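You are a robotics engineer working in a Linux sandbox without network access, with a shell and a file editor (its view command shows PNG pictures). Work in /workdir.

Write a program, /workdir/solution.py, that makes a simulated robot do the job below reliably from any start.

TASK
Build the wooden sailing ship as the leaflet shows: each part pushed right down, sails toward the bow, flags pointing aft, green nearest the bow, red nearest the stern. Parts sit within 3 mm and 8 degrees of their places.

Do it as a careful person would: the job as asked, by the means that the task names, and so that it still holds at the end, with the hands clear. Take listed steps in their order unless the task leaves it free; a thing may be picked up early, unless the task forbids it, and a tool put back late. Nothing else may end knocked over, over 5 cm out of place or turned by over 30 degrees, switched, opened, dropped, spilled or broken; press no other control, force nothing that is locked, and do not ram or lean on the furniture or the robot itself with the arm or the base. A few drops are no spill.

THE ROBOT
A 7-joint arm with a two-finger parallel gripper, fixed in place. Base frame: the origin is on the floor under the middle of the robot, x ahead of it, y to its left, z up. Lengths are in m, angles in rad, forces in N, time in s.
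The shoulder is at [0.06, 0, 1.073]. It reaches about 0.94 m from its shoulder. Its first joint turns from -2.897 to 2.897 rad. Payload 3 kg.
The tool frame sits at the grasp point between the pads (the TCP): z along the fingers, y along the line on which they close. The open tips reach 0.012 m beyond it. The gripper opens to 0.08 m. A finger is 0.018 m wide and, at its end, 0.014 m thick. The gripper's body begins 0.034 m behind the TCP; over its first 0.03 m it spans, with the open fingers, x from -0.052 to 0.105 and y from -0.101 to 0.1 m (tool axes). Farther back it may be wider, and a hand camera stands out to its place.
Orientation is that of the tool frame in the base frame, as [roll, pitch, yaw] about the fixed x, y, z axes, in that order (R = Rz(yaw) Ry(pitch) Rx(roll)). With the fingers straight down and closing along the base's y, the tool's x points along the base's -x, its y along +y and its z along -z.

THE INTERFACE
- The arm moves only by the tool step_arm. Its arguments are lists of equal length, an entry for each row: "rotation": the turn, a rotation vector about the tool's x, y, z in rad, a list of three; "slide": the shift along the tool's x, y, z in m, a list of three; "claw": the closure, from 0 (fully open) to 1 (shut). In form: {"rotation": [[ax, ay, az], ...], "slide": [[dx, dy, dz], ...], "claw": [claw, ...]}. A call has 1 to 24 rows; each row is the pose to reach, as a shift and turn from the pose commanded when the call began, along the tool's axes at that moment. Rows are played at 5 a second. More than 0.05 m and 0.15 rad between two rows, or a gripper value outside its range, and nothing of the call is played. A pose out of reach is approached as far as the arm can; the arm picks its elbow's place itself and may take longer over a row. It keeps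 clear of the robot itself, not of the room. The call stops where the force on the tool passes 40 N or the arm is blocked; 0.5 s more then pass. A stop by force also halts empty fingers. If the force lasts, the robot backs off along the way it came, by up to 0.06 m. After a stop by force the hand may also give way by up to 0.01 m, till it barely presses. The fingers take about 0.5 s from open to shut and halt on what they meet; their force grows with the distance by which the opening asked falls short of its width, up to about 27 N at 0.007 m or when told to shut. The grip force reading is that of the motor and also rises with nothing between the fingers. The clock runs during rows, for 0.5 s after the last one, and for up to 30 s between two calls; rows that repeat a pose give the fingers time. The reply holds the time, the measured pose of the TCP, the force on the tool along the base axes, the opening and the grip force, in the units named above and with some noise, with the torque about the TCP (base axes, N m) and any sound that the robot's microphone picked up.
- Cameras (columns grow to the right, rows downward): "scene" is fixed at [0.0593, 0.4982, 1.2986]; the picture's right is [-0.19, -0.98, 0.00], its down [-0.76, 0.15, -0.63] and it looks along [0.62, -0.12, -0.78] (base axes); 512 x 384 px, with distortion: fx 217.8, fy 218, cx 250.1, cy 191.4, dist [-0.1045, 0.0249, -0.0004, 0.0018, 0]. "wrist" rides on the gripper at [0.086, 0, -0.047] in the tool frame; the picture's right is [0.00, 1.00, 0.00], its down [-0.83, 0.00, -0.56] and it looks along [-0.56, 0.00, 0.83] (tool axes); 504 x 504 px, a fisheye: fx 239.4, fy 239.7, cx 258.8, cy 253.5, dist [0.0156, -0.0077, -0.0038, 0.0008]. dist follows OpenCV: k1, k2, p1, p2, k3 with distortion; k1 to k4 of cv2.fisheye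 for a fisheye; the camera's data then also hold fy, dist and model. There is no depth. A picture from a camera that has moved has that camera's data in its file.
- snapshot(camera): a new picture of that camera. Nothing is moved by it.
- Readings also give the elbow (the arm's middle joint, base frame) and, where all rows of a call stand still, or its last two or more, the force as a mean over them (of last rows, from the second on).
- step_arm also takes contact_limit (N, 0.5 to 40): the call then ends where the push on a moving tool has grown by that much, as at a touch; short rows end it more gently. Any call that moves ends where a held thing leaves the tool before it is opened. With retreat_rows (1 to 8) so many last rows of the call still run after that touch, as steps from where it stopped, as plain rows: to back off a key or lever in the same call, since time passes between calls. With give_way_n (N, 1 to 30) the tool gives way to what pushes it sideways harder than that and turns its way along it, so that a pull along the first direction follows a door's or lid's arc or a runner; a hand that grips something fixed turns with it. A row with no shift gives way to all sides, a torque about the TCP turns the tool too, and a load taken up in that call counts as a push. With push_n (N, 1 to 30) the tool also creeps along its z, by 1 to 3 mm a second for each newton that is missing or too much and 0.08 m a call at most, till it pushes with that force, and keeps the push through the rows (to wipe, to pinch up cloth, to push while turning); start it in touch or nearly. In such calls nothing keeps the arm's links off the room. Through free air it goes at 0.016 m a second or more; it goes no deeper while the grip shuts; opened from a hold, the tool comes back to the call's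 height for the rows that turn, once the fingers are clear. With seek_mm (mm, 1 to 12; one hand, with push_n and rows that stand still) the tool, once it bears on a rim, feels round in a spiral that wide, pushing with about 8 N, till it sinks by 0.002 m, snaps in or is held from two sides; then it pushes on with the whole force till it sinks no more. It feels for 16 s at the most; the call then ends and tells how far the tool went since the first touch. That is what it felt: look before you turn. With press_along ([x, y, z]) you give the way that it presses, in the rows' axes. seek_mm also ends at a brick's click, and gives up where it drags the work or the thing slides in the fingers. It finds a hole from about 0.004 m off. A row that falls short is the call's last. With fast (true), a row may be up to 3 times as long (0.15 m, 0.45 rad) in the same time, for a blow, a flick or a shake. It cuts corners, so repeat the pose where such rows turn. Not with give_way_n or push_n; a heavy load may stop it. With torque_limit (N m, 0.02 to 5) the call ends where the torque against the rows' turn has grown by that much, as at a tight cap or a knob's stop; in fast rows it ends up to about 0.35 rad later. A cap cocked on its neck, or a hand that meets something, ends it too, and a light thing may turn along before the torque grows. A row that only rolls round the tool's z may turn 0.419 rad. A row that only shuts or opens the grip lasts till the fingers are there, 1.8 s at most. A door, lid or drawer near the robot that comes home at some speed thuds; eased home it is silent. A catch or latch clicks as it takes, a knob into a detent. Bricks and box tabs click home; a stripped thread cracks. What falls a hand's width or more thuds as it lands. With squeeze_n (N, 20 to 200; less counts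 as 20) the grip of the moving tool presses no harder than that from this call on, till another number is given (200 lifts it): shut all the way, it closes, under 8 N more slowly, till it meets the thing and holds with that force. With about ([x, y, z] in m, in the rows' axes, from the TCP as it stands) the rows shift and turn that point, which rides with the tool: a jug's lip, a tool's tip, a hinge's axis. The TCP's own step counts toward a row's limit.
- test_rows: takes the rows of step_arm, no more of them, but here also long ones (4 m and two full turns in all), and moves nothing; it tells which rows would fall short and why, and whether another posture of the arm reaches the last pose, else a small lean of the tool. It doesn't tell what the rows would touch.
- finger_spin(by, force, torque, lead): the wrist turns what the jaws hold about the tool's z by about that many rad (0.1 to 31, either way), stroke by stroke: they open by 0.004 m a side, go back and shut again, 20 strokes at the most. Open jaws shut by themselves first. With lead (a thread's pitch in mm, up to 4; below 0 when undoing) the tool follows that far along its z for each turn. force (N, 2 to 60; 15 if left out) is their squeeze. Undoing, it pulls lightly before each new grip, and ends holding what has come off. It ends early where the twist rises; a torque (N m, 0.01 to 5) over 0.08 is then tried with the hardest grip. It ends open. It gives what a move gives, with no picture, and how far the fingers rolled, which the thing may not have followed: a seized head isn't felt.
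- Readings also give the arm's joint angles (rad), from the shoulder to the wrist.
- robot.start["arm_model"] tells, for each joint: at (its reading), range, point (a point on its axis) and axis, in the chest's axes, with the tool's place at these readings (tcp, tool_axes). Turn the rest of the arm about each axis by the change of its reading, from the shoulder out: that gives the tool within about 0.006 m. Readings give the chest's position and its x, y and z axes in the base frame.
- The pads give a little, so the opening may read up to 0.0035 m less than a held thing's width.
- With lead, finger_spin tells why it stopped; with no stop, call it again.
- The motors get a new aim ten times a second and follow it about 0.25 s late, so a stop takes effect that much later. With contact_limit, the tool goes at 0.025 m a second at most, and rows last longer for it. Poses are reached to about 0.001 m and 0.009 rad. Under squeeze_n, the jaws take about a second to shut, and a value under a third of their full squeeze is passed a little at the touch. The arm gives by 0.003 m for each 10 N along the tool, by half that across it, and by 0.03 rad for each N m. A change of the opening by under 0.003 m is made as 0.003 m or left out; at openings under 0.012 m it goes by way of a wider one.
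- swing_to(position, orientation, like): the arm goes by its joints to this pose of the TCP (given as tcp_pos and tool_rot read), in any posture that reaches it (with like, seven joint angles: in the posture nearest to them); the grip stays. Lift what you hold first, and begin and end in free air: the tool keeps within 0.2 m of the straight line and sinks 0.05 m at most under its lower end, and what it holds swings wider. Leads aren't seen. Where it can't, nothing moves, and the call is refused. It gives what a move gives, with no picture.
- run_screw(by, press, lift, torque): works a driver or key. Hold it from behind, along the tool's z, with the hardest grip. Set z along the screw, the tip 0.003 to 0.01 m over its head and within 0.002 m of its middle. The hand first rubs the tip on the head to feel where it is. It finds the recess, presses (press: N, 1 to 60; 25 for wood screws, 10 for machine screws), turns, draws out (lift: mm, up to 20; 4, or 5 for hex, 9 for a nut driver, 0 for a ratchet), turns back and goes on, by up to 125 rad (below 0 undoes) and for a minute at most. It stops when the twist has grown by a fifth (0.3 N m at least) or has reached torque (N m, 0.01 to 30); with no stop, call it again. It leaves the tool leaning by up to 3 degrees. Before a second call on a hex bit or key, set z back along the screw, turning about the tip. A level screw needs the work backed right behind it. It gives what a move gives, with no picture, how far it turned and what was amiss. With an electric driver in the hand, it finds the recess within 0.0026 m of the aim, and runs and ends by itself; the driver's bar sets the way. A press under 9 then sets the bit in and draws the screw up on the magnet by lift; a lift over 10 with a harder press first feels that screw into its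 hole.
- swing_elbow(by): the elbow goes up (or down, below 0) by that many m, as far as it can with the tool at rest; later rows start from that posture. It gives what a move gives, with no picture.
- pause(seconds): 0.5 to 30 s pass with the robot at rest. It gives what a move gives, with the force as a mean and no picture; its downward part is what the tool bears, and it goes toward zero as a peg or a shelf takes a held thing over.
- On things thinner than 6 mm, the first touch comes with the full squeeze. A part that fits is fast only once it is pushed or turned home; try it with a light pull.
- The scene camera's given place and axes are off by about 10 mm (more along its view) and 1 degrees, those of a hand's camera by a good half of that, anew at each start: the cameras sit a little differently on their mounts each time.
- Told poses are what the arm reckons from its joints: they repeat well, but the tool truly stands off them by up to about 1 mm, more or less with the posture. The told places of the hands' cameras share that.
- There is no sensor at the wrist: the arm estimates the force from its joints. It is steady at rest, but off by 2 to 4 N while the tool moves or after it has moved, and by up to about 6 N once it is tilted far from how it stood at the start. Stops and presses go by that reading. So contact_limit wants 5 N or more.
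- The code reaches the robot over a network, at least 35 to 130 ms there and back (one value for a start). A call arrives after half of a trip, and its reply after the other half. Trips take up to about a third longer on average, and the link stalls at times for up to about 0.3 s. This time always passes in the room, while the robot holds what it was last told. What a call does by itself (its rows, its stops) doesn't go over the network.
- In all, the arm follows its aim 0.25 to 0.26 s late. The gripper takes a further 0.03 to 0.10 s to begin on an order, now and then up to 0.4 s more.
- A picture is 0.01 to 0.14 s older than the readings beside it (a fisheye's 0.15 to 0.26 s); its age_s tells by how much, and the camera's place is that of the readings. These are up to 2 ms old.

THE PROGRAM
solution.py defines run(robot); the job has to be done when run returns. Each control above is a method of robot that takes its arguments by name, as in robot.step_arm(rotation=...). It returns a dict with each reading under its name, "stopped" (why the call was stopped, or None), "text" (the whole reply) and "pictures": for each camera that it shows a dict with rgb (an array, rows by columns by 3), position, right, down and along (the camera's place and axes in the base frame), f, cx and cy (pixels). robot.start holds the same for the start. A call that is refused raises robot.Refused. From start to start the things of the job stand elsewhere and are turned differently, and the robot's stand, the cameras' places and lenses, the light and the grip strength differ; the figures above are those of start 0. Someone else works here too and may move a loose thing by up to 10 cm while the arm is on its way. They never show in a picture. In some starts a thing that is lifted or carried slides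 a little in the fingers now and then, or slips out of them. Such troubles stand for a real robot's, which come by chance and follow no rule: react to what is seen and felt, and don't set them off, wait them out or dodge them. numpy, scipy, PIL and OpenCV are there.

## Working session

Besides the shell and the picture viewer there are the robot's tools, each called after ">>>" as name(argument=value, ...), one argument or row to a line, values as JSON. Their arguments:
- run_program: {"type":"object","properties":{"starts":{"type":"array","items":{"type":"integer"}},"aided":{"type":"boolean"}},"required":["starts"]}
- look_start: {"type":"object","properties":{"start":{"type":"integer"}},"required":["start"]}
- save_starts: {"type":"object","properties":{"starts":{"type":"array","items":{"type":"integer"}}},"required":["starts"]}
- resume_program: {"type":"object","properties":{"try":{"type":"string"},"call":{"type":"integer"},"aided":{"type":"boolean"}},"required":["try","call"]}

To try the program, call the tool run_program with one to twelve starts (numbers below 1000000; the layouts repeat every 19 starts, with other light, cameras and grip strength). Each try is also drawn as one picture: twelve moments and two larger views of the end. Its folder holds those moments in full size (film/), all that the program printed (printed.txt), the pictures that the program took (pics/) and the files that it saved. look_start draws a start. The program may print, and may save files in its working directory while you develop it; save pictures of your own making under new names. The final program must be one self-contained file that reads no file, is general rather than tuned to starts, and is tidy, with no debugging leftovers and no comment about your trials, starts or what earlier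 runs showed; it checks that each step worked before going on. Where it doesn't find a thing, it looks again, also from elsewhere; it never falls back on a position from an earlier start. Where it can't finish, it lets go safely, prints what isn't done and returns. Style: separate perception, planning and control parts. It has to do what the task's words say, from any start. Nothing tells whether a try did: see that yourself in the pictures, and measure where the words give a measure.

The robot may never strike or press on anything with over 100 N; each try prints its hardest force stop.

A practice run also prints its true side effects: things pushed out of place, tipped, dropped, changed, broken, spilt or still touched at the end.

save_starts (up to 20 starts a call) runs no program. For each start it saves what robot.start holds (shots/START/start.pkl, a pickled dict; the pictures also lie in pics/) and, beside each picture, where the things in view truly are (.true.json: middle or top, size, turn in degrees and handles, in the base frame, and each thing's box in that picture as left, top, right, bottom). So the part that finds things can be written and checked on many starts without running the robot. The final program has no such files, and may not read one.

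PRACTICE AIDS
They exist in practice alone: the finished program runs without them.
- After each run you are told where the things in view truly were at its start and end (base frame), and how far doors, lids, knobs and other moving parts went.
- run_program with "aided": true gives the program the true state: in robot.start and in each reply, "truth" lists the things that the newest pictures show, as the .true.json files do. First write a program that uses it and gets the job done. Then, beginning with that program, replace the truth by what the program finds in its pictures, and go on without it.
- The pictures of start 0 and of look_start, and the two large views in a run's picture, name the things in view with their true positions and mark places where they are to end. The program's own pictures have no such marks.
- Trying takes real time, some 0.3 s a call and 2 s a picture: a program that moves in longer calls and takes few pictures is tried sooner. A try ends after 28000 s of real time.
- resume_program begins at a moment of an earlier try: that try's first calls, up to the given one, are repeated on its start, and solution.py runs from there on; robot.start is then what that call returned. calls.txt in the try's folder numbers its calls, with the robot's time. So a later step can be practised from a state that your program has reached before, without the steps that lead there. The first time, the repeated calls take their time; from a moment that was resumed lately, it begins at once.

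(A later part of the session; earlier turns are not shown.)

```bash
cd /workdir && cat src/c_cam.py src/d_fit.py src/e_find.py
```

```text
# =============================================================================
# Perception: pictures
# =============================================================================

# Per material: ranges of log brightness against the bench, of hue in degrees and of saturation.
TONES = {BENCH: ((-0.5, 9), (-999, 999), (-9, 0.085)), PINE: ((-1.5, 9), (45, 69), (0.22, 0.9)),
         TEAK: ((-9, 9), (28, 60), (0.17, 9)), CLOTH: ((-1.3, 9), (57, 85), (0.09, 0.32)),
         DARK: ((-9, -0.7), (-999, 999), (-9, 0.35)), YELLOW: ((-9, 9), (64, 88), (0.3, 9)),
         RED: ((-9, 9), (-12, 16), (0.17, 9)), GREEN: ((-9, 9), (125, 215), (0.12, 9))}
TONE_BLUR = (0.35, 8, 0.06)


def material_map(rgb):
    """For each pixel, how well it fits each material (0 to 255), whatever the light and the colour cast."""
    logs = np.log(rgb + 6)
    glaring = (rgb > 245).any(2) & (rgb > 215).all(2)
    pale = ~glaring & (logs[..., 2] > np.percentile(logs[::4, ::4, 2], 93) - 0.45)
    tone = cv2.transform(logs, np.array([[1 / 3, 1 / 3, 1 / 3], [1, -1, 0], [0, 1, -1]]))
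    light, warm, green = cv2.split(tone - np.median(tone[pale][::7], 0))
    saturation = np.hypot(warm, green) * ~glaring
    plain = ((saturation < 0.05) & (light > -0.8)).astype(np.float32)
    light -= cv2.blur(plain * light, (41, 41)) / (cv2.blur(plain, (41, 41)) + 0.03)
    measures = light, (np.degrees(np.arctan2(green, warm)) + 90) % 360 - 90, saturation
    fits = np.empty(light.shape + (len(TONES),), np.uint8)
    for material, ranges in TONES.items():
        margins = [np.minimum(m - low, high - m) / blur for m, (low, high), blur in zip(measures, ranges, TONE_BLUR)]
        fits[..., material] = 255 * np.clip(np.minimum.reduce(margins) + 0.5, 0, 1)
    return fits


class View:
    """A picture of the hand's fisheye camera, with the tool's pose and opening at that moment."""

    mount_error = np.eye(4)

    def __init__(self, picture, tool, opening):
        axes = np.array([picture["right"], picture["down"], picture["along"]], float).T
        self.told = pose(Rotation.from_matrix(axes).as_matrix(), picture["position"])
        self.tool, self.opening = tool, opening
        self.focal = np.array([picture["f"], picture["fy"]], np.float32)
        self.centre = np.array([picture["cx"], picture["cy"]], np.float32)
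        self.dist = np.array(picture["dist"], np.float32)
        self.rgb = np.asarray(picture["rgb"])
        self.smooth = cv2.GaussianBlur(self.rgb.astype(np.float32), (0, 0), 0.55)
        self.hand = fingers_at(tool, opening) + [Body(PALM_FRONT, tool)]
        self._mask_made_for = None

    @property
    def camera(self):
        return self.told @ View.mount_error

    @property
    def eye(self):
        return self.camera[:3, 3]

    def materials(self):
        return material_map(self.smooth)

    def lens(self):
        """The pixels inside the lens's circle."""
        inside = np.zeros(self.rgb.shape[:2], np.uint8)
        cv2.circle(inside, np.round(self.centre).astype(int), int(1.05 * self.focal[0]), 1, -1)
        return np.pad(inside[4:-4, 4:-4], 4) > 0

    @property
    def mask(self):
        """The pixels that show the room rather than the hand."""
        if self._mask_made_for is not View.mount_error:
            hand = cv2.dilate(self.covered_by(self.hand).astype(np.uint8), np.ones((5, 5)))
            self._mask, self._mask_made_for = self.lens & (hand == 0), View.mount_error
        return self._mask

    @property
    def bare(self):
        """The pixels that surely show the bare bench."""
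        return self.mask & (cv2.erode(np.ascontiguousarray(self.materials[..., BENCH]), np.ones((3, 3))) > 150)

    def covered_by(self, bodies):
        """The pixels in which the bodies appear."""
        covered = np.zeros(self.rgb.shape[:2], np.uint8)
        for body in bodies:
            for solid in body.shape.solids:
                local = apply(inverse(self.camera) @ body.pose, solid.wire)
                local = local[local[:, 2] > 0.1 * np.linalg.norm(local, axis=1)]
                if len(local) > 2:
                    ring = local[cv2.convexHull((local[:, :2] / local[:, 2:]).astype(np.float32), returnPoints=False)[:, 0]]
                    fine = np.linspace(ring, np.roll(ring, -1, 0), 8, endpoint=False, axis=1).reshape(-1, 3)
                    cv2.fillPoly(covered, [np.round(self.pixels(fine) * 8).astype(np.int32)], 1, shift=3)
        return covered > 0

    def pixels(self, local):
        """Pixel of points that are given in the camera's own frame."""
        radius = np.sqrt(local[..., 0] ** 2 + local[..., 1] ** 2) + 1e-9
        angle = np.arctan2(radius, local[..., 2])
        square, k = angle * angle, self.dist
        scale = angle * (1 + square * (k[0] + square * (k[1] + square * (k[2] + square * k[3])))) / radius
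        return local[..., :2] * scale[..., None] * self.focal + self.centre

    def project(self, points):
        return self.pixels(apply(inverse(self.camera).astype(points.dtype), points))

    def index(self, points):
        """Rows and columns of the pixels at which points appear."""
        pixels = (self.project(points) + 0.5).astype(np.int32)
        return pixels[..., 1].clip(0, self.rgb.shape[0] - 1), pixels[..., 0].clip(0, self.rgb.shape[1] - 1)

    def shows(self, points):
        """Whether points are inside the picture and not behind the hand."""
        at = self.index(points)
        shown = self.mask[at]
        close = np.flatnonzero(~shown & self.lens[at] & (np.linalg.norm(points - self.eye, axis=1) < 0.16))
        for body in self.hand if len(close) else ():
            close = close[~body.hides(self.eye, points[close], 0.8 * MM)]
        shown[close] = True
        return shown


def sample(image, pixels):
    """Values of an image between its pixels; zero outside of it."""
    flat = pixels.reshape(-1, 2).astype(np.float32)
    padded = np.resize(flat, (len(flat) // 1024 + 1, 1024, 2))
    values = cv2.remap(image, padded, None, cv2.INTER_LINEAR)
    return values.reshape((-1,) + image.shape[2:])[:len(flat)].reshape(pixels.shape[:-1] + image.shape[2:])


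# =============================================================================
# Perception: fitting shapes to the edges in pictures
# =============================================================================

def visible_edges(view, body, others):
    """Points and tangents, in the body's frame, of the edges that the view should show."""
    shape, eye = body.shape, view.camera[:3, 3]
    own_eye = apply(inverse(body.pose), eye)
    rays = unit(own_eye - shape.edge_points)
    left, right = np.sum(shape.edge_left * rays, 1), np.sum(shape.edge_right * rays, 1)
    keep = np.flatnonzero(((left > 0) != (right > 0)) | (shape.edge_sharp & (np.minimum(left, right) > 0.25)))
    outward = unit(shape.edge_left[keep] + shape.edge_right[keep])
    lifted = shape.edge_points[keep] + 0.3 * MM * rays[keep] + 0.02 * MM * outward
    keep = keep[~shape.hides(own_eye, lifted, -0.05 * MM)]
    keep = keep[view.shows(apply(body.pose, shape.edge_points[keep]))]
    for other in others:
        if other is not body and len(keep):
            keep = keep[~other.hides(eye, apply(body.pose, shape.edge_points[keep]), 0.5 * MM)]
    return shape.edge_points[keep], shape.edge_tangents[keep]


class EdgeMatch:
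    """Model edge points in one view, each with the picture's edges that lie across it within reach pixels."""

    def __init__(self, view, body, others, reach):
        self.view, self.body = view, body
        self.points, tangents = visible_edges(view, body, others)
        start = view.project(apply(body.pose, self.points))
        along = view.project(apply(body.pose, self.points + MM * tangents)) - start
        lengths = np.linalg.norm(along, axis=1)
        along = unit(along)
        self.across = along[:, ::-1] * (1, -1)
        self.origin = np.sum(start * self.across, 1)
        steps = np.arange(-reach - 1.0, reach + 1.1, 0.5)
        line = start[:, None] + steps[:, None] * self.across[:, None]
        profile = sum(sample(view.smooth, line + k * along[:, None]) for k in (-0.9, 0, 0.9)) / 3
        slope = np.linalg.norm(profile[:, 2:] - profile[:, :-2], axis=2)
        shade = np.linalg.norm(profile[:, 2:] + profile[:, :-2], axis=2).mean(1, keepdims=True) / 2
        before, here, after = slope[:, :-2], slope[:, 1:-1], slope[:, 2:]
        peak = (here > before) & (here >= after)
        self.places = steps[2:-2] + 0.25 * np.where(peak, (after - before) / (2 * here - before - after + 1e-6), 0)
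        contrast = here / (0.06 * shade + 3.0)
        self.strength = peak * contrast ** 4 / (1 + contrast ** 4) * contrast ** 0.3
        self.weight = np.minimum(lengths * body.shape.spacing / MM / 3, 1)

    def terms(self, tolerance):
        """World points, pixels per metre of their motion, offsets to the matched edges, and weights."""
        world = apply(self.body.pose, self.points)
        pixels = self.view.project(world[:, None] + 0.1 * MM * np.eye(4)[:, 1:])
        across = np.sum(pixels * self.across[:, None], 2)
        offsets = self.places + (self.origin - across[:, 0])[:, None]
        merit = self.strength / (1 + (offsets / tolerance) ** 2) ** 2
        best = np.arange(len(world)), merit.argmax(1)
        return world, (across[:, 1:] - across[:, :1]) / (0.1 * MM), offsets[best], np.minimum(merit[best], 1) * self.weight

    def support(self):
        """How much of the model's outline the picture confirms, and how much was in view."""
        return self.terms(1.2)[3].sum(), self.weight.sum()


def twist_jacobian(world, gradient, pivot):
    return np.concatenate([gradient, np.cross(world - pivot, gradient)], 1)


def fit(body, views, others=(), reaches=(5, 3, 2), spread=(5 * MM,) * 3 + (0.2,) * 3, axes=None):
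    """Moves the body onto its edges in the views and returns the share of its outline that is confirmed.

    spread tells how far the pose may be off: three shifts and three turns, along the given axes.
    """
    first, pivot = body.pose, body.middle
    basis = np.kron(np.eye(2), np.eye(3) if axes is None else axes)
    stiffness = basis @ np.diag(1 / np.square(spread)) @ basis.T
    for reach in reaches:
        matches = [EdgeMatch(view, body, others, reach) for view in views]
        for tolerance in (reach, 0.7 * reach, 0.5 * reach):
            world, gradient, offset, weight = (np.concatenate(x) for x in zip(*[m.terms(tolerance) for m in matches]))
            J = twist_jacobian(world, gradient, body.middle)
            drift = np.r_[body.middle - pivot, turn_vector(body.pose[:3, :3] @ first[:3, :3].T)]
            step = np.linalg.solve((J.T * weight) @ J + stiffness, (J.T * weight) @ offset - stiffness @ drift)
            body.pose = nudged(body.pose, step, body.middle)
    confirmed, seen = np.sum([m.support() for m in matches], 0)
    return confirmed / (seen + 3)


def calibrate(hull, views, others=()):
    """Finds how the camera truly sits on the hand, from views of the hull that differ in turn and tilt."""
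    damping = np.diag(1 / np.square([0.02] * 3 + [0.05] * 3 + [0.01] * 3 + [0.02] * 3))
    standing = np.diag(1 / np.square([np.inf, np.inf, 0.1 * MM, 0.01 * DEG, 0.01 * DEG] + [np.inf] * 7))
    for reach in (9, 7, 5, 4, 3, 2, 2):
        matches = [EdgeMatch(view, hull, others, reach) for view in views]
        for tolerance in (reach, 0.7 * reach, 0.5 * reach):
            amiss = np.r_[0, 0, hull.pose[2, 3] - BENCH_Z, np.cross(EZ, hull.pose[:3, 2]), np.zeros(6)]
            normal, rhs = damping + standing, -standing @ amiss
            for match in matches:
                world, gradient, offset, weight = match.terms(tolerance)
                camera = match.view.camera
                by_mount = -twist_jacobian(apply(inverse(camera), world), gradient @ camera[:3, :3], 0)
                J = np.concatenate([twist_jacobian(world, gradient, hull.pose[:3, 3]), by_mount], 1)
                normal += (J.T * weight) @ J
                rhs += (J.T * weight) @ offset
            step = np.linalg.solve(normal, rhs)
            hull.pose = nudged(hull.pose, step[:6])
            View.mount_error = View.mount_error @ pose(turn(step[9:]), step[6:9])
    confirmed, seen = np.sum([m.support() for m in matches], 0)
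    return confirmed / seen


# =============================================================================
# Perception: finding the kit's things
# =============================================================================

class Volume:
    """A box of space above the bench, in cells.

    evidence[m] tells how well each cell fits material m in the views; evidence[BENCH] how likely it is filled at all.
    """

    CELL = 3 * MM

    def __init__(self, bench, low, high, views, screens):
        """low and high are corners in the bench's frame; screens are bodies known to block the sight."""
        self.frame = bench @ pose(None, low) @ np.diag([self.CELL] * 3 + [1]) @ pose(None, (0.5, 0.5, 0.5))
        self.unframe = np.linalg.inv(self.frame)
        self.counts = np.ceil(np.subtract(high, low) / self.CELL).astype(int)
        self.evidence = np.zeros((len(TONES), *self.counts), np.uint8)
        sights = [(view, view.bare, view.mask & ~view.covered_by(screens)) for view in views]
        nx, ny, nz = self.counts - 1
        for x, y in itertools.product(range(1, nx, 16), range(1, ny, 16)):
            self.fill(np.mgrid[x:min(x + 16, nx), y:min(y + 16, ny), :nz].reshape(3, -1).T, sights)
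        before_floor = self.evidence[:, :, :max(0, int((0.03 - low[1]) / self.CELL))]
        before_floor[BENCH] = np.minimum(before_floor[BENCH], np.delete(before_floor, [BENCH, DARK], 0).max(0) | 1)

    def fill(self, cells, sights):
        """Drops the cells through which two views see the bare bench, and rates the others."""
        points = apply(self.frame, cells).astype(np.float32)
        middle = points.mean(0)
        sights = sorted(sights, key=lambda s: np.linalg.norm(s[0].eye - middle))
        sights = list(itertools.islice((s for s in sights if s[0].mask[s[0].index(points[::397])].any()), 10))
        doubts, left = np.zeros(len(points), np.uint8), np.arange(len(points))
        for view, bare, _ in sights:
            doubts[left] += bare[view.index(points[left])]
            left = left[doubts[left] < 2]
        points = points[left]
        total, weight = np.zeros((len(left), len(TONES)), np.float32), np.full(len(left), 0.2, np.float32)
        for view, _, clear in sights:
            at = view.index(points)
            near = clear[at] / np.float32(np.sum((view.eye - middle) ** 2) / 0.05)
            total += near[:, None] * view.materials[at]
            weight += near
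        total /= weight[:, None]
        total[:, BENCH] = np.clip(255 - 2 * total[:, BENCH], 2, 255)
        self.evidence[(slice(None), *cells[left].T)] = total.T / (1 + doubts[left])

    def cells_with(self, material, least):
        cells = np.flatnonzero(self.evidence[material] > 255 * least)
        return apply(self.frame, np.transpose(np.unravel_index(cells, self.counts)))

    def look_up(self, poses, points, materials):
        """The evidence (0 to 255) for the materials at the points, for each of the poses."""
        poses = (self.unframe @ poses)[:, :3].astype(np.float32)
        poses[:, :, 3] += 0.5
        points = np.c_[points, np.ones(len(points))].T.astype(np.float32)
        found = []
        for some in np.array_split(poses, len(poses) * points.size // 100000 + 1):
            flat = materials.astype(np.int32)
            for axis, count in enumerate(self.counts.tolist()):
                flat = flat * count + (some[:, axis] @ points).clip(0, count - 1).astype(np.int32)
            found.append(self.evidence.take(flat))
        return np.concatenate(found)

    def erase(self, body, margin=CELL):
        """Takes out the cells that the body accounts for."""
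        ends = apply(self.unframe @ body.pose, body.shape.corners)
        low, high = (np.maximum(e, 0).astype(int) for e in (ends.min(0) - margin / self.CELL, ends.max(0) + margin / self.CELL + 2))
        cells = np.argwhere(self.evidence[(BENCH, *map(slice, low, high))]) + low
        self.evidence[(slice(None), *cells[body.clearance(apply(self.frame, cells)) < margin].T)] = 0


@functools.cache
def probes(shape, count):
    """Points to test a pose with, and what to find there: the materials under the skin, and air beyond the edges."""
    shares = np.sqrt(np.bincount(shape.skin_materials, minlength=GREY)[:GREY] / len(shape.skin_materials))
    shares[shares < 0.25] = 0
    picks = [np.flatnonzero(shape.skin_materials == m)[:int(count * share / shares.sum())] for m, share in enumerate(shares)]
    picks = np.concatenate(picks)
    outward = unit(shape.edge_left + shape.edge_right + 0.3 * unit(shape.edge_points - shape.middle))
    around = np.random.default_rng(0).permutation(shape.edge_points + 7 * MM * outward)
    around = around[shape.clearance(around) > 4 * MM][:count]
    return (np.r_[shape.skin_points[picks] - MM * shape.skin_normals[picks], around],
            np.r_[shape.skin_materials[picks], np.full(len(around), BENCH)])


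def likeness(volume, shape, poses, count):
    """How well the volume shows the shape at each of the poses."""
    points, materials = probes(shape, count)
    groups = (materials[:, None] == np.unique(materials)).astype(np.float32)
    crowded, *each = (volume.look_up(poses, points, materials) @ (groups / groups.sum(0) / 255)).T
    sunk = BENCH_Z - (poses[:, 2, :3] @ shape.outmost.T).min(1) - poses[:, 2, 3]
    return np.exp(np.log(np.add(each, 0.02)).mean(0)) * abs(1 - crowded) ** 1.5 * np.clip(1.5 - sunk / (6 * MM), 0.05, 1)


def scatter(volume, kind, rng, tries, loosely):
    """Random poses that put the kind's most telling material on cells that show it: at rest on the bench, or anyhow."""
    shape = kind.shape
    material = max(set(shape.skin_materials) - {GREY}, key=lambda m: (m > DARK or m == CLOTH, np.sum(shape.skin_materials == m)))
    cells = volume.cells_with(material, 0.4)
    if not len(cells):
        return np.eye(4)[None]
    odds = np.array([margin * (len(kind.rests) if T[2, 2] > 0.99 else 1) + 0.03 for T, margin in kind.rests])
    poses = rng.choice([T for T, _ in kind.rests], tries, p=odds / odds.sum())
    if loosely:
        poses[:, :3] = turn(rng.normal(0, (0.15, 0.4, 0), (tries, 3))) @ poses[:, :3]
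    poses[:, :3] = turn(np.outer(rng.uniform(0, 2 * np.pi, tries), EZ)) @ poses[:, :3]
    anchors = rng.choice(shape.skin_points[shape.skin_materials == material], tries)
    anchors = (poses[:, :3, :3] @ anchors[..., None])[..., 0] + poses[:, :3, 3]
    cells = cells[np.argsort(cells[:, 2])]
    first, last = (np.searchsorted(cells[:, 2], BENCH_Z + anchors[:, 2] + z) for z in (-4 * MM, 0.09 if loosely else 4 * MM))
    chosen = cells[np.minimum(first + (rng.random(tries) ** 2 * (last - first)).astype(int), len(cells) - 1)]
    poses[:, :3, 3] += chosen - anchors
    if not loosely:
        poses[:, 2, 3] += BENCH_Z + anchors[:, 2] - chosen[:, 2]
    return poses


def propose(volume, kind, rng, count, loosely):
    """The likeliest poses of a kind, bred from random ones."""
    shape = kind.shape
    poses = scatter(volume, kind, rng, 60000, loosely)
    scores = likeness(volume, shape, poses, 30)
    play = 1.0 if loosely else 0.0
    for keep, brood, step in ((40, 25, 6), (20, 25, 5), (10, 30, 4), (6, 40, 3), (4, 40, 2), (2, 60, 1.2)):
        poses = np.repeat(poses[distinct(shape, poses, scores, keep * count)], brood, 0)
        twists = rng.normal(size=(len(poses), 6)) * (1, 1, play, play, play, 1) * step * MM * np.repeat([1, 1.5 / shape.radius], 3)
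        twists *= rng.random(twists.shape) < 0.6
        twists[::brood] = 0
        middles = poses[:, :3, :3] @ shape.middle + poses[:, :3, 3]
        poses[:, :3, :3] = turn(twists[:, 3:]) @ poses[:, :3, :3]
        poses[:, :3, 3] = middles + twists[:, :3] - poses[:, :3, :3] @ shape.middle
        scores = likeness(volume, shape, poses, 80 if step > 3 else 200)
    return [poses[k] for k in distinct(shape, poses, scores, count) if scores[k] > 0.12]


def distinct(shape, poses, scores, count):
    """The indices of the best poses: no two alike, and only a few at any one place."""
    order = np.argsort(-scores)[:4000]
    middles = (poses[order, :3, :3] @ shape.middle + poses[order, :3, 3]).T.astype(np.float32)
    turns = poses[order, :3, :3].reshape(-1, 9).astype(np.float32)
    merit, chosen = scores[order] + 1e-6, []
    while len(chosen) < count and merit.any():
        best = merit.argmax()
        chosen.append(order[best])
        apart = np.sqrt(np.square(middles - middles[:, best, None]).sum(0))
        merit[apart < max(15 * MM, 0.6 * shape.radius)] *= 0.3 ** (1 / count ** 0.9)
        merit[(apart < 6 * MM) & (turns @ turns[best] > 2.85)] = 0
    return chosen


def nearest_views(views, point, count):
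    showing = [view for view in views if view.mask[view.index(point)]]
    return sorted(showing, key=lambda view: np.linalg.norm(view.eye - point))[:count]


def neighbours(body, bodies, reach=0.06):
    """The other bodies that are near enough to hide a part of this one."""
    return [b for b in bodies if b is not body and b.clearance(body.middle[None])[0] < body.shape.radius + reach]


def colour_match(body, views, others):
    """How well the pixels that should show the body fit its materials."""
    shape = body.shape
    picks = np.flatnonzero(shape.skin_materials != GREY)[:250]
    points, normals = apply(body.pose, shape.skin_points[picks]), shape.skin_normals[picks] @ body.pose[:3, :3].T
    matched = shown = 0
    for view in views:
        facing = np.sum(normals * unit(view.eye - points), 1)
        seen = np.flatnonzero((facing > 0.2) & view.shows(points))
        for screen in (body, *others):
            seen = seen[~screen.hides(view.eye, points[seen] + 0.3 * MM * normals[seen])]
        matched += facing[seen] @ view.materials[(*view.index(points[seen]), shape.skin_materials[picks[seen]])] / 255
        shown += facing[seen].sum()
    return matched / (shown + 5)


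def settle(thing, views, others, reaches=(5, 3, 2), spread=(4 * MM,) * 3 + (0.15,) * 3, axes=None):
    """Fits the thing to the views and rates the result."""
    others = neighbours(thing, others)
    if thing.kind.slots is not None:
        thing.pose, spread, axes = upright(thing.pose), np.multiply(spread, (1, 1, 0.01, 0.001, 0.001, 1)), None
    support = fit(thing, views, others, reaches, spread, axes) if views else 0
    thing.merit = support * np.sqrt(colour_match(thing, views, others))
    return thing


def best_variant(thing, views, others, rng=None, shakes=0):
    """The best fit among the turns in which the thing looks much the same and some random starts around it."""
    others = [other for other in others if other is not thing]
    variants = [Thing(thing.kind, thing.pose @ pose(turn(EZ * angle * DEG))) for angle in (0, *thing.kind.alike)]
    best = max((settle(variant, views, others) for variant in variants), key=lambda t: t.merit)
    for _ in range(shakes):
        twist = rng.normal(size=6) * np.repeat([2.5 * MM, 4 * MM / best.shape.radius], 3)
        shaken = settle(Thing(thing.kind, nudged(best.pose, twist, best.middle)), views, others)
        best = max(best, shaken, key=lambda t: t.merit)
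    return best


def overlap(a, b):
    """The larger share of either body's skin that lies inside the other or on it."""
    if np.linalg.norm(a.middle - b.middle) > a.shape.radius + b.shape.radius:
        return 0.0
    return max(np.mean(x.clearance(apply(y.pose, y.shape.skin_points[:300])) < 0.5 * MM) for x, y in ((a, b), (b, a)))


def fits_in(thing, others):
    """Whether the thing rests on something and sinks into nothing, apart from a rack's slot."""
    height = thing.lowest - BENCH_Z
    if height < -8 * MM:
        return False
    if height > 10 * MM and thing.kind not in SAILS:
        if all(other.kind is LEAFLET or other.clearance(thing.skin[:300]).min() > 6 * MM for other in others):
            return False
    return all(overlap(thing, other) < (0.3 if thing.kind in RACKS or other.kind in RACKS else 0.12) for other in others)


def slot_pose(place, angle):
    return pose(turn(EZ * angle * DEG), np.multiply(place, MM))


def slot_candidates(things, kinds):
    """Parts that may sit in the slots of these things, and racks in whose slots these things may sit."""
    parts = [Thing(kind, rack.pose @ slot_pose(place, angle)) for rack in things
             for kind, place in rack.kind.slots or () if kind in kinds for angle in (0, *rack.kind.alike)]
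    racks = [Thing(rack, part.pose @ inverse(slot_pose(place, 0))) for part in things for rack in kinds
             for kind, place in rack.slots or () if kind is part.kind and part.pose[2, 2] > 0.98]
    return parts + [Thing(rack.kind, upright(rack.pose)) for rack in racks if abs(rack.pose[2, 3] - BENCH_Z) < 8 * MM]


def upright(T):
    """The pose, set straight on the bench."""
    return pose(turn(EZ * heading(T[:3, 0])), (*T[:2, 3], BENCH_Z))


def find_things(volume, wanted, views, known, rng, log=None):
    """Looks for as many things of each kind as wanted tells, beside the known ones; the plainest are taken first."""
    found, doubtful, missing = [], [], collections.Counter(wanted)

    def refined(thing, least):
        shakes = 0 if thing.merit > 0.65 else 2 if thing.merit < least - 0.15 else 5
        close = nearest_views(views, thing.middle, 6)
        thing = best_variant(thing, close, known + found, rng, shakes)
        sibling = SIBLINGS.get(thing.kind)
        if sibling and thing.merit > least - 0.1:
            other = best_variant(Thing(sibling, thing.pose), close, known + found, rng, 2)
            return max(thing, other, key=lambda t: t.merit + 2 * t.shape.radius - (not fits_in(t, known + found)))
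        return thing

    def take(thing, least):
        if thing.merit <= least:
            doubtful.append(thing)
        elif missing[thing.kind] and fits_in(thing, known + found):
            if log: log(least, thing, True)  #DBG
            found.append(thing)
            missing[thing.kind] -= 1
            volume.erase(thing)

    def choose(candidates, least):
        candidates = [t for t in candidates if fits_in(t, known + found)]
        for thing in candidates:
            settle(thing, nearest_views(views, thing.middle, 5), known + found, (6, 4, 2))
        for thing in sorted(candidates, key=lambda t: -t.merit - t.shape.radius):
            if missing[thing.kind] and thing.merit > 0.3 and fits_in(thing, known + found):
                take(refined(thing, least), least)

    def lacking(kinds):
        return [kind for kind in kinds if missing[kind]]

    def search(kinds, least, loosely):
        choose([Thing(kind, at) for kind in lacking(kinds)
                for at in propose(volume, kind, rng, 2 + 2 * missing[kind], loosely)], least)

    for least, loosely in ((0.6, False), (0.55, True), (0.5, False), (0.48, True), (0.46, True)):
        choose(slot_candidates(known + found, lacking(RACKS)), least - 0.07)
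        search(RACKS + [CABIN], least - 0.07, False)
        choose(slot_candidates(known + found, lacking(PARTS)), least - 0.07)
        search(SAILS, least, True)
        search([kind for kind in PARTS if kind not in SAILS], least, loosely)
    for thing in sorted(doubtful, key=lambda t: -t.merit):
        take(thing, 0.42)
    return found
```

```bash
cd /workdir && cat src/e2_room.py src/f_kin.py src/g_grasp.py
```

```text
# =============================================================================
# Perception: the bench, the hull, the leaflet and the clutter
# =============================================================================

def climb(score, starts, spread, rng, rounds=10):
    """The best row of parameters that a random search finds near the best of the starts, and its score."""
    def scores(rows):
        return np.concatenate([score(rows[k:k + 200]) for k in range(0, len(rows), 200)])

    rows = np.array(starts, float)
    for shrink in np.geomspace(1, 0.1, rounds):
        best = rows[np.argsort(-scores(rows))[:8]]
        rows = np.r_[best, np.repeat(best, 24, 0) + rng.normal(size=(24 * len(best), len(spread))) * spread * shrink]
    values = scores(rows)
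    return rows[values.argmax()], values.max()


def standing_poses(rows):
    """Poses on the bench, from rows of x, y and heading."""
    poses = np.tile(np.eye(4), (len(rows), 1, 1))
    poses[:, :3, :3] = turn(np.outer(rows[:, 2], EZ))
    poses[:, :2, 3], poses[:, 2, 3] = rows[:, :2], BENCH_Z
    return poses


def spread_over(poses, points):
    """The points at each of the poses."""
    return (points @ poses[:, :3, :3].transpose(0, 2, 1) + poses[:, None, :3, 3]).astype(np.float32)


def find_bench(views, rng):
    """A frame on the bench's front edge, with x along the edge and y across the bench."""
    strip = np.array([(x, y, 0) for y in (-0.016, -0.004, 0.004, 0.016) for x in np.linspace(-0.45, 0.45, 30)])

    def frames(rows):
        return standing_poses(np.c_[rows[:, 1] * np.cos(rows[:, 0]), rows[:, 1] * np.sin(rows[:, 0]), rows[:, 0] - np.pi / 2])

    def score(rows):
        points = spread_over(frames(rows), strip)
        paleness = sum(view.materials[..., BENCH][view.index(points)] * view.mask[view.index(points)] / 255 for view in views)
        return paleness[:, 60:].mean(1) - paleness[:, :60].mean(1)

    starts = itertools.product(np.arange(-90, 135, 2) * DEG, np.arange(0.2, 0.7, 0.015))
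    return frames(climb(score, list(starts), (DEG, 0.005), rng)[0][None])[0]


def deck_score(views, rows):
    """How plainly the views show the deck, for rows of the hull's x, y and heading and of a shift of the camera."""
    rail = np.array(mirrored(RAIL, DECK)) * MM
    rail = np.linspace(rail, np.roll(rail, -1, 0), 2, endpoint=False).reshape(-1, 3)
    outward = unit(rail * (0.1, 1, 0))
    inside = np.r_[rail - 0.006 * outward, rail - 0.02 * outward]
    points = spread_over(standing_poses(rows), np.r_[inside, rail + 0.006 * outward, rail + 0.02 * outward])
    total = seen = 0
    for view in views:
        at = view.index(points - (rows[:, None, 3:] @ view.camera[:3, :3].T).astype(np.float32))
        total = total + view.materials[..., PINE][at] * view.mask[at] / 255
        seen = seen + view.mask[at]
    pine = total / (seen + 0.3)
    return pine[:, :len(inside)].mean(1) - pine[:, len(inside):].mean(1)


def find_hull(views, bench, rng):
    """The hull's rough pose, or None."""
    places = apply(bench, [(x, y, 0) for x in np.arange(-0.45, 0.45, 0.03) for y in np.arange(0.08, 0.55, 0.02)])
    starts = [(x, y, angle, 0, 0, 0) for x, y, _ in places for angle in np.arange(0, 360, 15) * DEG]
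    row, score = climb(lambda rows: deck_score(views, rows), starts, (0.02, 0.02, 0.1, 0, 0, 0), rng)
    return Thing(HULL, standing_poses(row[None])[0]) if score > 0.3 else None


def calibrate_on(hull, views, rng):
    """Brings hull and camera roughly into agreement by the deck's colour, then finely by the edges."""
    x, y, angle = *hull.pose[:2, 3], heading(hull.pose[:3, 0])
    row, _ = max((climb(lambda rows: deck_score(views, rows), [(x, y, angle + flip, 0, 0, 0)],
                        (0.012, 0.012, 0.04, 0.005, 0.005, 0.008), rng, 14) for flip in (0, np.pi)), key=lambda r: r[1])
    hull.pose, View.mount_error = standing_poses(row[None])[0], View.mount_error @ pose(None, row[3:])
    return calibrate(hull, views)


def find_leaflet(views, bench, hull, rng):
    """The leaflet, as the leaning plane behind the hull on which the views agree about the print; or None."""
    along, across, _ = apply(inverse(bench), hull.pose[:3, 3])
    views = sorted(views, key=lambda view: np.linalg.norm(view.eye - apply(bench, (along, across + 0.2, 0.08))))[:12]
    clear = [view.mask & ~view.covered_by([hull]) for view in views]
    prints = [cv2.GaussianBlur(np.log(v.smooth[..., 2] + 6), (0, 0), 1.5) for v in views]
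    prints = [np.clip(image - cv2.blur(image, (21, 21)), -0.15, 0.15) * seen for image, seen in zip(prints, clear)]
    slope = np.array([0, np.cos(61.5 * DEG), np.sin(61.5 * DEG)])

    def frames(rows):
        return standing_poses(np.c_[apply(bench, np.c_[np.full(len(rows), along), rows])[:, :2], rows[:, 1] + heading(bench[:3, 0])])

    def agreement(rows, columns, heights):
        points = spread_over(frames(rows), (columns[:, None, None] * EX + heights[:, None] * slope).reshape(-1, 3))
        places = [view.index(points) for view in views]
        ink = np.array([image[at] for image, at in zip(prints, places)])
        count = sum(seen[at].astype(np.float32) for seen, at in zip(clear, places))
        shared = (ink.sum(0) ** 2 - np.sum(ink ** 2, 0)) / (count * (count - 1) + 2)
        return shared.reshape(len(rows), len(columns), -1).mean(2) / 0.15 ** 2

    starts = itertools.product(across + np.arange(0.06, 0.35, 0.006), np.arange(-15, 16, 3) * DEG)
    columns, heights = np.linspace(-0.15, 0.15, 36), np.linspace(0.02, 0.17, 16)
    row, score = climb(lambda rows: agreement(rows, columns, heights).mean(1), list(starts), (0.003, DEG), rng, 4)
    if score < 0.05:
        return None
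    columns = np.arange(-0.45, 0.45, 0.003)
    printed = ndimage.uniform_filter1d(agreement(row[None], columns, np.linspace(0.01, 0.19, 60))[0], 5)
    printed = np.clip(printed / score - 0.3, -0.1, 0.3)
    middle = columns[np.convolve(printed, np.sqrt(np.hanning(142)).clip(0, 0.5), "same").argmax()]
    return Thing(LEAFLET, frames(row[None])[0] @ pose(None, middle * EX))


def find_clutter(volume, things):
    """Points on whatever else stands on the bench. Gaps in it count as filled, as pale things hardly show."""
    accounted = np.zeros(volume.counts[:2], np.uint8)
    for thing in things:
        cv2.fillConvexPoly(accounted, cv2.convexHull(apply(volume.unframe @ thing.pose, thing.shape.outmost)[:, 1::-1].astype(np.int32)), 1)
    filled = ndimage.binary_dilation(volume.evidence[BENCH] > 100, np.ones((1, 1, 3), bool))
    heights = np.logical_and.accumulate(filled[..., 1:], 2).sum(2) * ~ndimage.binary_dilation(accounted, iterations=5)
    heights = ndimage.grey_opening(heights * (heights > 4), (3, 3))
    heights = np.maximum(heights, ndimage.grey_closing(heights, (31, 31)) * (accounted == 0))
    heights = ndimage.maximum_filter(heights + 2 * (heights > 0), 2)[::2, ::2, None] // 2
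    layers = np.arange(1, heights.max() + 1)
    return apply(volume.frame, 2 * (np.argwhere((layers <= heights) & (layers >= ndimage.minimum_filter(heights, 3))) + EZ))


# =============================================================================
# Planning: the arm's postures
# =============================================================================

class Kinematics:
    """Forward and inverse kinematics of the arm, for many poses at once."""

    def __init__(self, start):
        model = start["arm_model"]
        chest = pose(np.array(start["chest axes"]).T, start["chest position"])
        self.zero = np.array(model["at"])
        self.low, self.high = np.array(model["range"]).T
        self.low[3] = max(self.low[3], 0.55)  # the elbow is straight a little below this
        self.points = apply(chest, model["point"])
        self.axes = unit(np.array(model["axis"]) @ chest[:3, :3].T)
        axes = Rotation.from_matrix(np.array(model["tool_axes"]).T).as_matrix()
        self.tool = chest @ pose(axes, model["tcp"])
        self.shoulder = self.points[0]

    def forward(self, joints):
        """Tool poses, and the points and axes of the joints, for rows of joint angles."""
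        count = len(joints)
        R, t = np.tile(np.eye(3), (count, 1, 1)), np.zeros((count, 3))
        points, axes = np.empty((count, 7, 3)), np.empty((count, 7, 3))
        for j in range(7):
            points[:, j], axes[:, j] = R @ self.points[j] + t, R @ self.axes[j]
            K = np.cross(np.eye(3), self.axes[j])
            angle = (joints[:, j] - self.zero[j])[:, None, None]
            R = R @ (np.eye(3) + np.sin(angle) * K + (1 - np.cos(angle)) * (K @ K))
            t = points[:, j] - R @ self.points[j]
        tools = np.tile(np.eye(4), (count, 1, 1))
        tools[:, :3, :3], tools[:, :3, 3] = R @ self.tool[:3, :3], R @ self.tool[:3, 3] + t
        return tools, points, axes

    def links(self, joints):
        """Middles of balls that cover the wrist and the forearm."""
        points = self.forward(joints)[1]
        elbow, wrist, last = points[:, 3], points[:, 4], points[:, 6]
        return np.stack([last, (last + wrist) / 2, *(wrist + share * (elbow - wrist) for share in (0, 0.15, 0.3, 0.5))], 1)

    def strain(self, joints):
        """A cost for postures near the ends of the joints' ranges or with the arm stretched."""
        spare = np.minimum(joints - self.low, self.high - joints)
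        return np.sum(np.clip(1 - spare / 0.35, 0, 1) ** 2, 1) * 2

    def natural(self, targets):
        """A rough elbow-up posture for each target."""
        wrist = targets[:, :3, 3] - 0.2 * targets[:, :3, 2] - self.shoulder
        azimuth = np.arctan2(wrist[:, 1], wrist[:, 0])
        joints = np.tile([0.0, 0.3, 0.0, 1.8, 0.0, 1.2, 0.0], (len(targets), 1))
        R = targets[:, :3, :3]
        yaw = np.arctan2(-R[:, 1, 0] - R[:, 0, 1], R[:, 1, 1] - R[:, 0, 0])
        middle = (self.low[6] + self.high[6]) / 2
        joints[:, 0] = azimuth
        joints[:, 6] = (azimuth - yaw - middle + np.pi) % (2 * np.pi) - np.pi + middle
        return joints

    def solve(self, targets, seeds=None, margin=0.1, steps=32):
        """Joint angles for the targets, and whether each is reached with that margin to the joints' ends."""
        targets = np.asarray(targets)
        rest = self.natural(targets)
        low, high = self.low + margin, self.high - margin
        q = np.clip(rest if seeds is None else np.broadcast_to(seeds, rest.shape), low, high)
        for step in range(steps + 1):
            tools, points, axes = self.forward(q)
            spin = turn_vector(targets[:, :3, :3] @ tools[:, :3, :3].transpose(0, 2, 1))
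            error = np.concatenate([targets[:, :3, 3] - tools[:, :3, 3], 0.3 * spin], 1)
            if step == steps:
                break
            J = np.concatenate([np.cross(axes, tools[:, None, :3, 3] - points), 0.3 * axes], 2).transpose(0, 2, 1)
            wish = np.zeros_like(q)
            if step < steps - 10:
                wish[:, 2] = -0.2 * q[:, 2]
                wish += np.maximum(low + 0.3 - q, 0) * 0.4 - np.maximum(q - high + 0.3, 0) * 0.4
            free = np.ones_like(q)
            for _ in range(2):
                Jf = J * free[:, None]
                rhs = error - (Jf @ wish[..., None])[..., 0]
                gain = np.linalg.solve(Jf @ Jf.transpose(0, 2, 1) + 3e-4 * np.eye(6), rhs[..., None])
                move = (Jf.transpose(0, 2, 1) @ gain)[..., 0] + wish * free
                free = free * ~(((q <= low) & (move < 0)) | ((q >= high) & (move > 0)))
            move *= np.minimum(1, 0.4 / (np.abs(move).max(1, keepdims=True) + 1e-9))
            q = np.clip(q + move, low, high)
        return q, np.linalg.norm(error, axis=1) < 1.5 * MM


# =============================================================================
# Planning: grasps
# =============================================================================

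MOST_TILT = 56 * DEG
FINGER_TIP = 10.5 * MM
PAD_GAP = 4.5 * MM
MOVE_COST = 3.0  # what it costs to put a part down and take it anew; a cost of 1 is a slight risk


class Grasps:
    """Ways to hold a part: the tool's poses in the part's frame, the widths between the pads, and their costs."""

    def __init__(self, poses, widths, costs):
        self.poses, self.widths, self.costs = np.reshape(poses, (-1, 4, 4)), np.array(widths), np.array(costs)

    def __len__(self):
        return len(self.costs)

    def only(self, picks):
        return Grasps(self.poses[picks], self.widths[picks], self.costs[picks])


def pad_places(shape, block, axis, R, slack=0.0):
    """Good places for the TCP, with widths and costs, when the tool is turned by R and pinches this block along the axis.

    slack tells how far the rest of the shape may stand out between the pads.
    """
    middle, size = block.mean(1), np.ptp(block, axis=1)
    width, first, second = size @ np.abs(R[:, 1]) + 2 * slack, (axis + 1) % 3, (axis + 2) % 3
    face = np.zeros((11, 11, 3))
    face[..., first], face[..., second] = np.meshgrid(*[np.linspace(-5, 5, 11) / 11 * size[k] for k in (first, second)])
    face, points = face.reshape(-1, 3) @ R, (shape.rough - middle) @ R
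    beyond, finger = np.abs(points[:, 1]) - width / 2, PAD_GAP + 16 * MM + np.clip(-0.8 * points[:, 2] - 5 * MM, 0, 12 * MM)
    proud = np.r_[points[(beyond > 0.5 * MM) & (beyond < finger) & (np.abs(points[:, 0]) < 25 * MM)], [(1, 1, 1)]]
    sides, depths = (g.reshape(-1, 1) * MM for g in np.meshgrid(np.arange(-10, 11, 2), np.arange(-20, 4, 1.25)))
    touch = (np.abs(face[:, 0] - sides) < 8.9 * MM) & (np.abs(face[:, 2] - depths - 1.8 * MM) < 7.8 * MM)
    area = touch.mean(1) * size[first] * size[second] / MM ** 2 + 1e-6
    contact = touch @ face / np.maximum(touch.sum(1, keepdims=True), 1)
    finger_room = np.maximum(np.abs(proud[:, 0] - sides) - 9.5 * MM, proud[:, 2] - depths - FINGER_TIP).min(1)
    palm_room = points[:, 2].min() - depths[:, 0] + 34 * MM
    lever = np.linalg.norm((middle + contact @ R.T)[:, :2], axis=1)
    off_pad = np.hypot(contact[:, 0] - sides[:, 0], contact[:, 2] - depths[:, 0] - 1.8 * MM)
    costs = ((60 / area) ** 2 + 0.3 * (np.minimum(lever, 15 * MM) / (10 * MM)) ** 2 + 0.5 * (off_pad / (10 * MM)) ** 2
             + np.clip(1 - finger_room / (4 * MM), 0, 9) ** 2 + np.clip(1 - palm_room / (10 * MM), 0, 9) ** 2)
    costs[(area < 35) | (finger_room < 1.2 * MM) | (palm_room < 3 * MM) | (width > 0.078 - 2 * PAD_GAP)] = np.inf
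    table = costs.reshape(-1, 11)
    row, column = np.unravel_index(table.argmin(), table.shape)
    shallower = [r * 11 + table[r].argmin() for r in range(row + 1)]
    aside = [table[:, c].argmin() * 11 + c for c in (column - 4, column - 2, column + 2, column + 4) if 0 <= c < 11]
    return [(pose(R * flip, middle + R @ (sides[k, 0], 0, depths[k, 0])), width, costs[k])
            for k in shallower + aside if costs[k] < min(3, costs.min() + 1.5) for flip in ((1, 1, 1), (-1, -1, 1))]


def blocks(pinches):
    return [(extents(*block) * MM, "xyz".index(axis)) for *block, axes in pinches for axis in axes]


@functools.cache
def grasps_of(kind):
    """The grasps that hold the part squarely, by two flat faces."""
    rows = []
    for (block, axis), angle in itertools.product(blocks(kind.pinches), np.arange(0, 360, 9)):
        R = turn(np.eye(3)[axis] * angle * DEG) @ np.roll(np.eye(3), axis - 1, 0)
        rows += pad_places(kind.shape, block, axis, R)
    return Grasps(*zip(*rows))


def rough_grasps(thing):
    """Grasps at any heading that will do to shift the part; the pads may take it askew or by its ends."""
    rows, kind = [(np.eye(4), 0, np.inf)], thing.kind
    for yaw, lean, roll in itertools.product(np.arange(0, 180, 10), np.arange(-45, 46, 15), (0, -13, 13)):
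        R = thing.pose[:3, :3].T @ Rotation.from_euler("ZYX", (yaw, lean, roll), degrees=True).as_matrix() @ TOOL_DOWN
        for number, (block, axis) in enumerate(blocks(kind.pinches) + blocks(kind.ends)):
            skew = np.arccos(min(abs(R[axis, 1]), 1))
            if skew < 47 * DEG:
                extra = (skew / (40 * DEG)) ** 2 + abs(lean) * DEG * skew + abs(roll) / 20 + 0.5 * (number >= len(blocks(kind.pinches)))
                places = pad_places(kind.shape, block, axis, R, min(5 * MM, 12 * MM * skew))
                rows += [(T, width, cost + extra) for T, width, cost in places]
    grasps = Grasps(*zip(*rows))
    return grasps.only(np.isfinite(grasps.costs + posture_cost(thing.pose @ grasps.poses, grasps.widths)))


def squared(kind, at):
    """The pose in which the pads will hold the part: a round one that lies rolls until its peg is square between them."""
    if kind.alike != ROUND or abs(at[2, 2]) > 0.7:
        return at
    return at @ pose(turn(EZ * ((heading(at[2, :3]) + np.pi / 4) % (np.pi / 2) - np.pi / 4)))


def tilt_cost(tools):
    """The cost of leaning the tool; infinite where it leans too far."""
    tilts = np.arccos(np.clip(-tools[..., 2, 2], -1, 1))
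    return np.where(tilts < MOST_TILT, (tilts / (42 * DEG)) ** 2, np.inf)


def hand_bottom(tools, widths):
    """The lowest height to which the hand reaches, less the room that it should keep."""
    up, height = tools[..., 2, :3], tools[..., 2, 3]
    tips = FINGER_TIP * -up[..., 2] + 9 * MM * np.abs(up[..., 0]) + (widths / 2 + PAD_GAP + 14 * MM) * np.abs(up[..., 1])
    return height + np.minimum(-tips - 1.2 * MM, (up @ PALM.outmost.T).min(-1) - 5 * MM)


def posture_cost(tools, widths):
    return np.where(hand_bottom(tools, widths) > BENCH_Z, tilt_cost(tools), np.inf)


@functools.cache
def toppling(kind):
    """A table of the part's sides; for each, the rest that it comes to when let go with that side up, and how doubtful that is."""
    steps = np.arange(3000) + 0.5
    heights, angles = 1 - steps / 1500, steps * np.pi * (3 - np.sqrt(5))
    ups = np.c_[np.sqrt(1 - heights ** 2)[:, None] * np.c_[np.cos(angles), np.sin(angles)], heights]
    arms, rolled = kind.firm - kind.centre, ups
    for _ in range(150):
        foot = arms[(rolled @ arms.T).argmin(1)]
        rolled = unit(rolled + 1.5 * DEG * unit(foot - rolled * np.sum(foot * rolled, 1, keepdims=True)))
    table = cKDTree(ups)
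    doubts = angle_between(rolled[table.query(ups, 12)[1]], rolled[:, None]).max(1)
    return table, (rolled @ np.array([T[2, :3] for T, _ in kind.rests]).T).argmax(1), doubts


LEANS = np.arange(-55, 56, 5) * DEG


def lay_options(kind, grasps):
    """For each grasp and each lean of the tool: the part's height over the bench when it is let go, its rest and the cost."""
    leaning = turn(np.outer(LEANS, EY)) @ TOOL_DOWN
    ups = np.einsum("lk,gjk->glj", leaning[:, 2], grasps.poses[:, :3, :3])
    tools = np.zeros(ups.shape[:2] + (4, 4))
    tools[..., :3, :3], tools[..., 2, 3] = leaning, np.einsum("glj,gj->gl", ups, grasps.poses[:, :3, 3])
    heights = np.maximum(-(ups @ kind.firm.T).min(2), -hand_bottom(tools, grasps.widths[:, None]))
    table, outcomes, doubts = toppling(kind)
    nearest = table.query(ups)[1]
    rests, rest_rows = outcomes[nearest], np.array([T[2] for T, _ in kind.rests])
    fall = heights + ups @ kind.centre - (rest_rows @ (*kind.centre, 1))[rests]
    costs = tilt_cost(tools) + fall / (10 * MM) + angle_between(ups, rest_rows[rests, :3]) + 6 * doubts[nearest]
    return heights, rests, np.where(fall < 0.025, costs, np.inf)


@functools.cache
def regrasp_tables(kind):
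    """The costs of taking the part from each rest with each grasp, and where each grasp can lay it at what cost."""
    grasps = grasps_of(kind)
    taking = [grasps.costs + posture_cost(squared(kind, shifted(T, BENCH_Z * EZ)) @ grasps.poses, grasps.widths)
              for T, _ in kind.rests]
    return np.array(taking), *lay_options(kind, grasps)[1:]


def regrasp_values(kind, finishing):
    """From the cost of finishing with each grasp: the cost from each rest on, and from each grasp on by way of a rest."""
    taking, rests, laying = regrasp_tables(kind)
    by_rest = np.inf
    for _ in range(4):
        from_rest = (taking + np.minimum(finishing, by_rest)).min(1)
        by_rest = (laying + from_rest[rests]).min(1) + MOVE_COST
    return from_rest, by_rest
```

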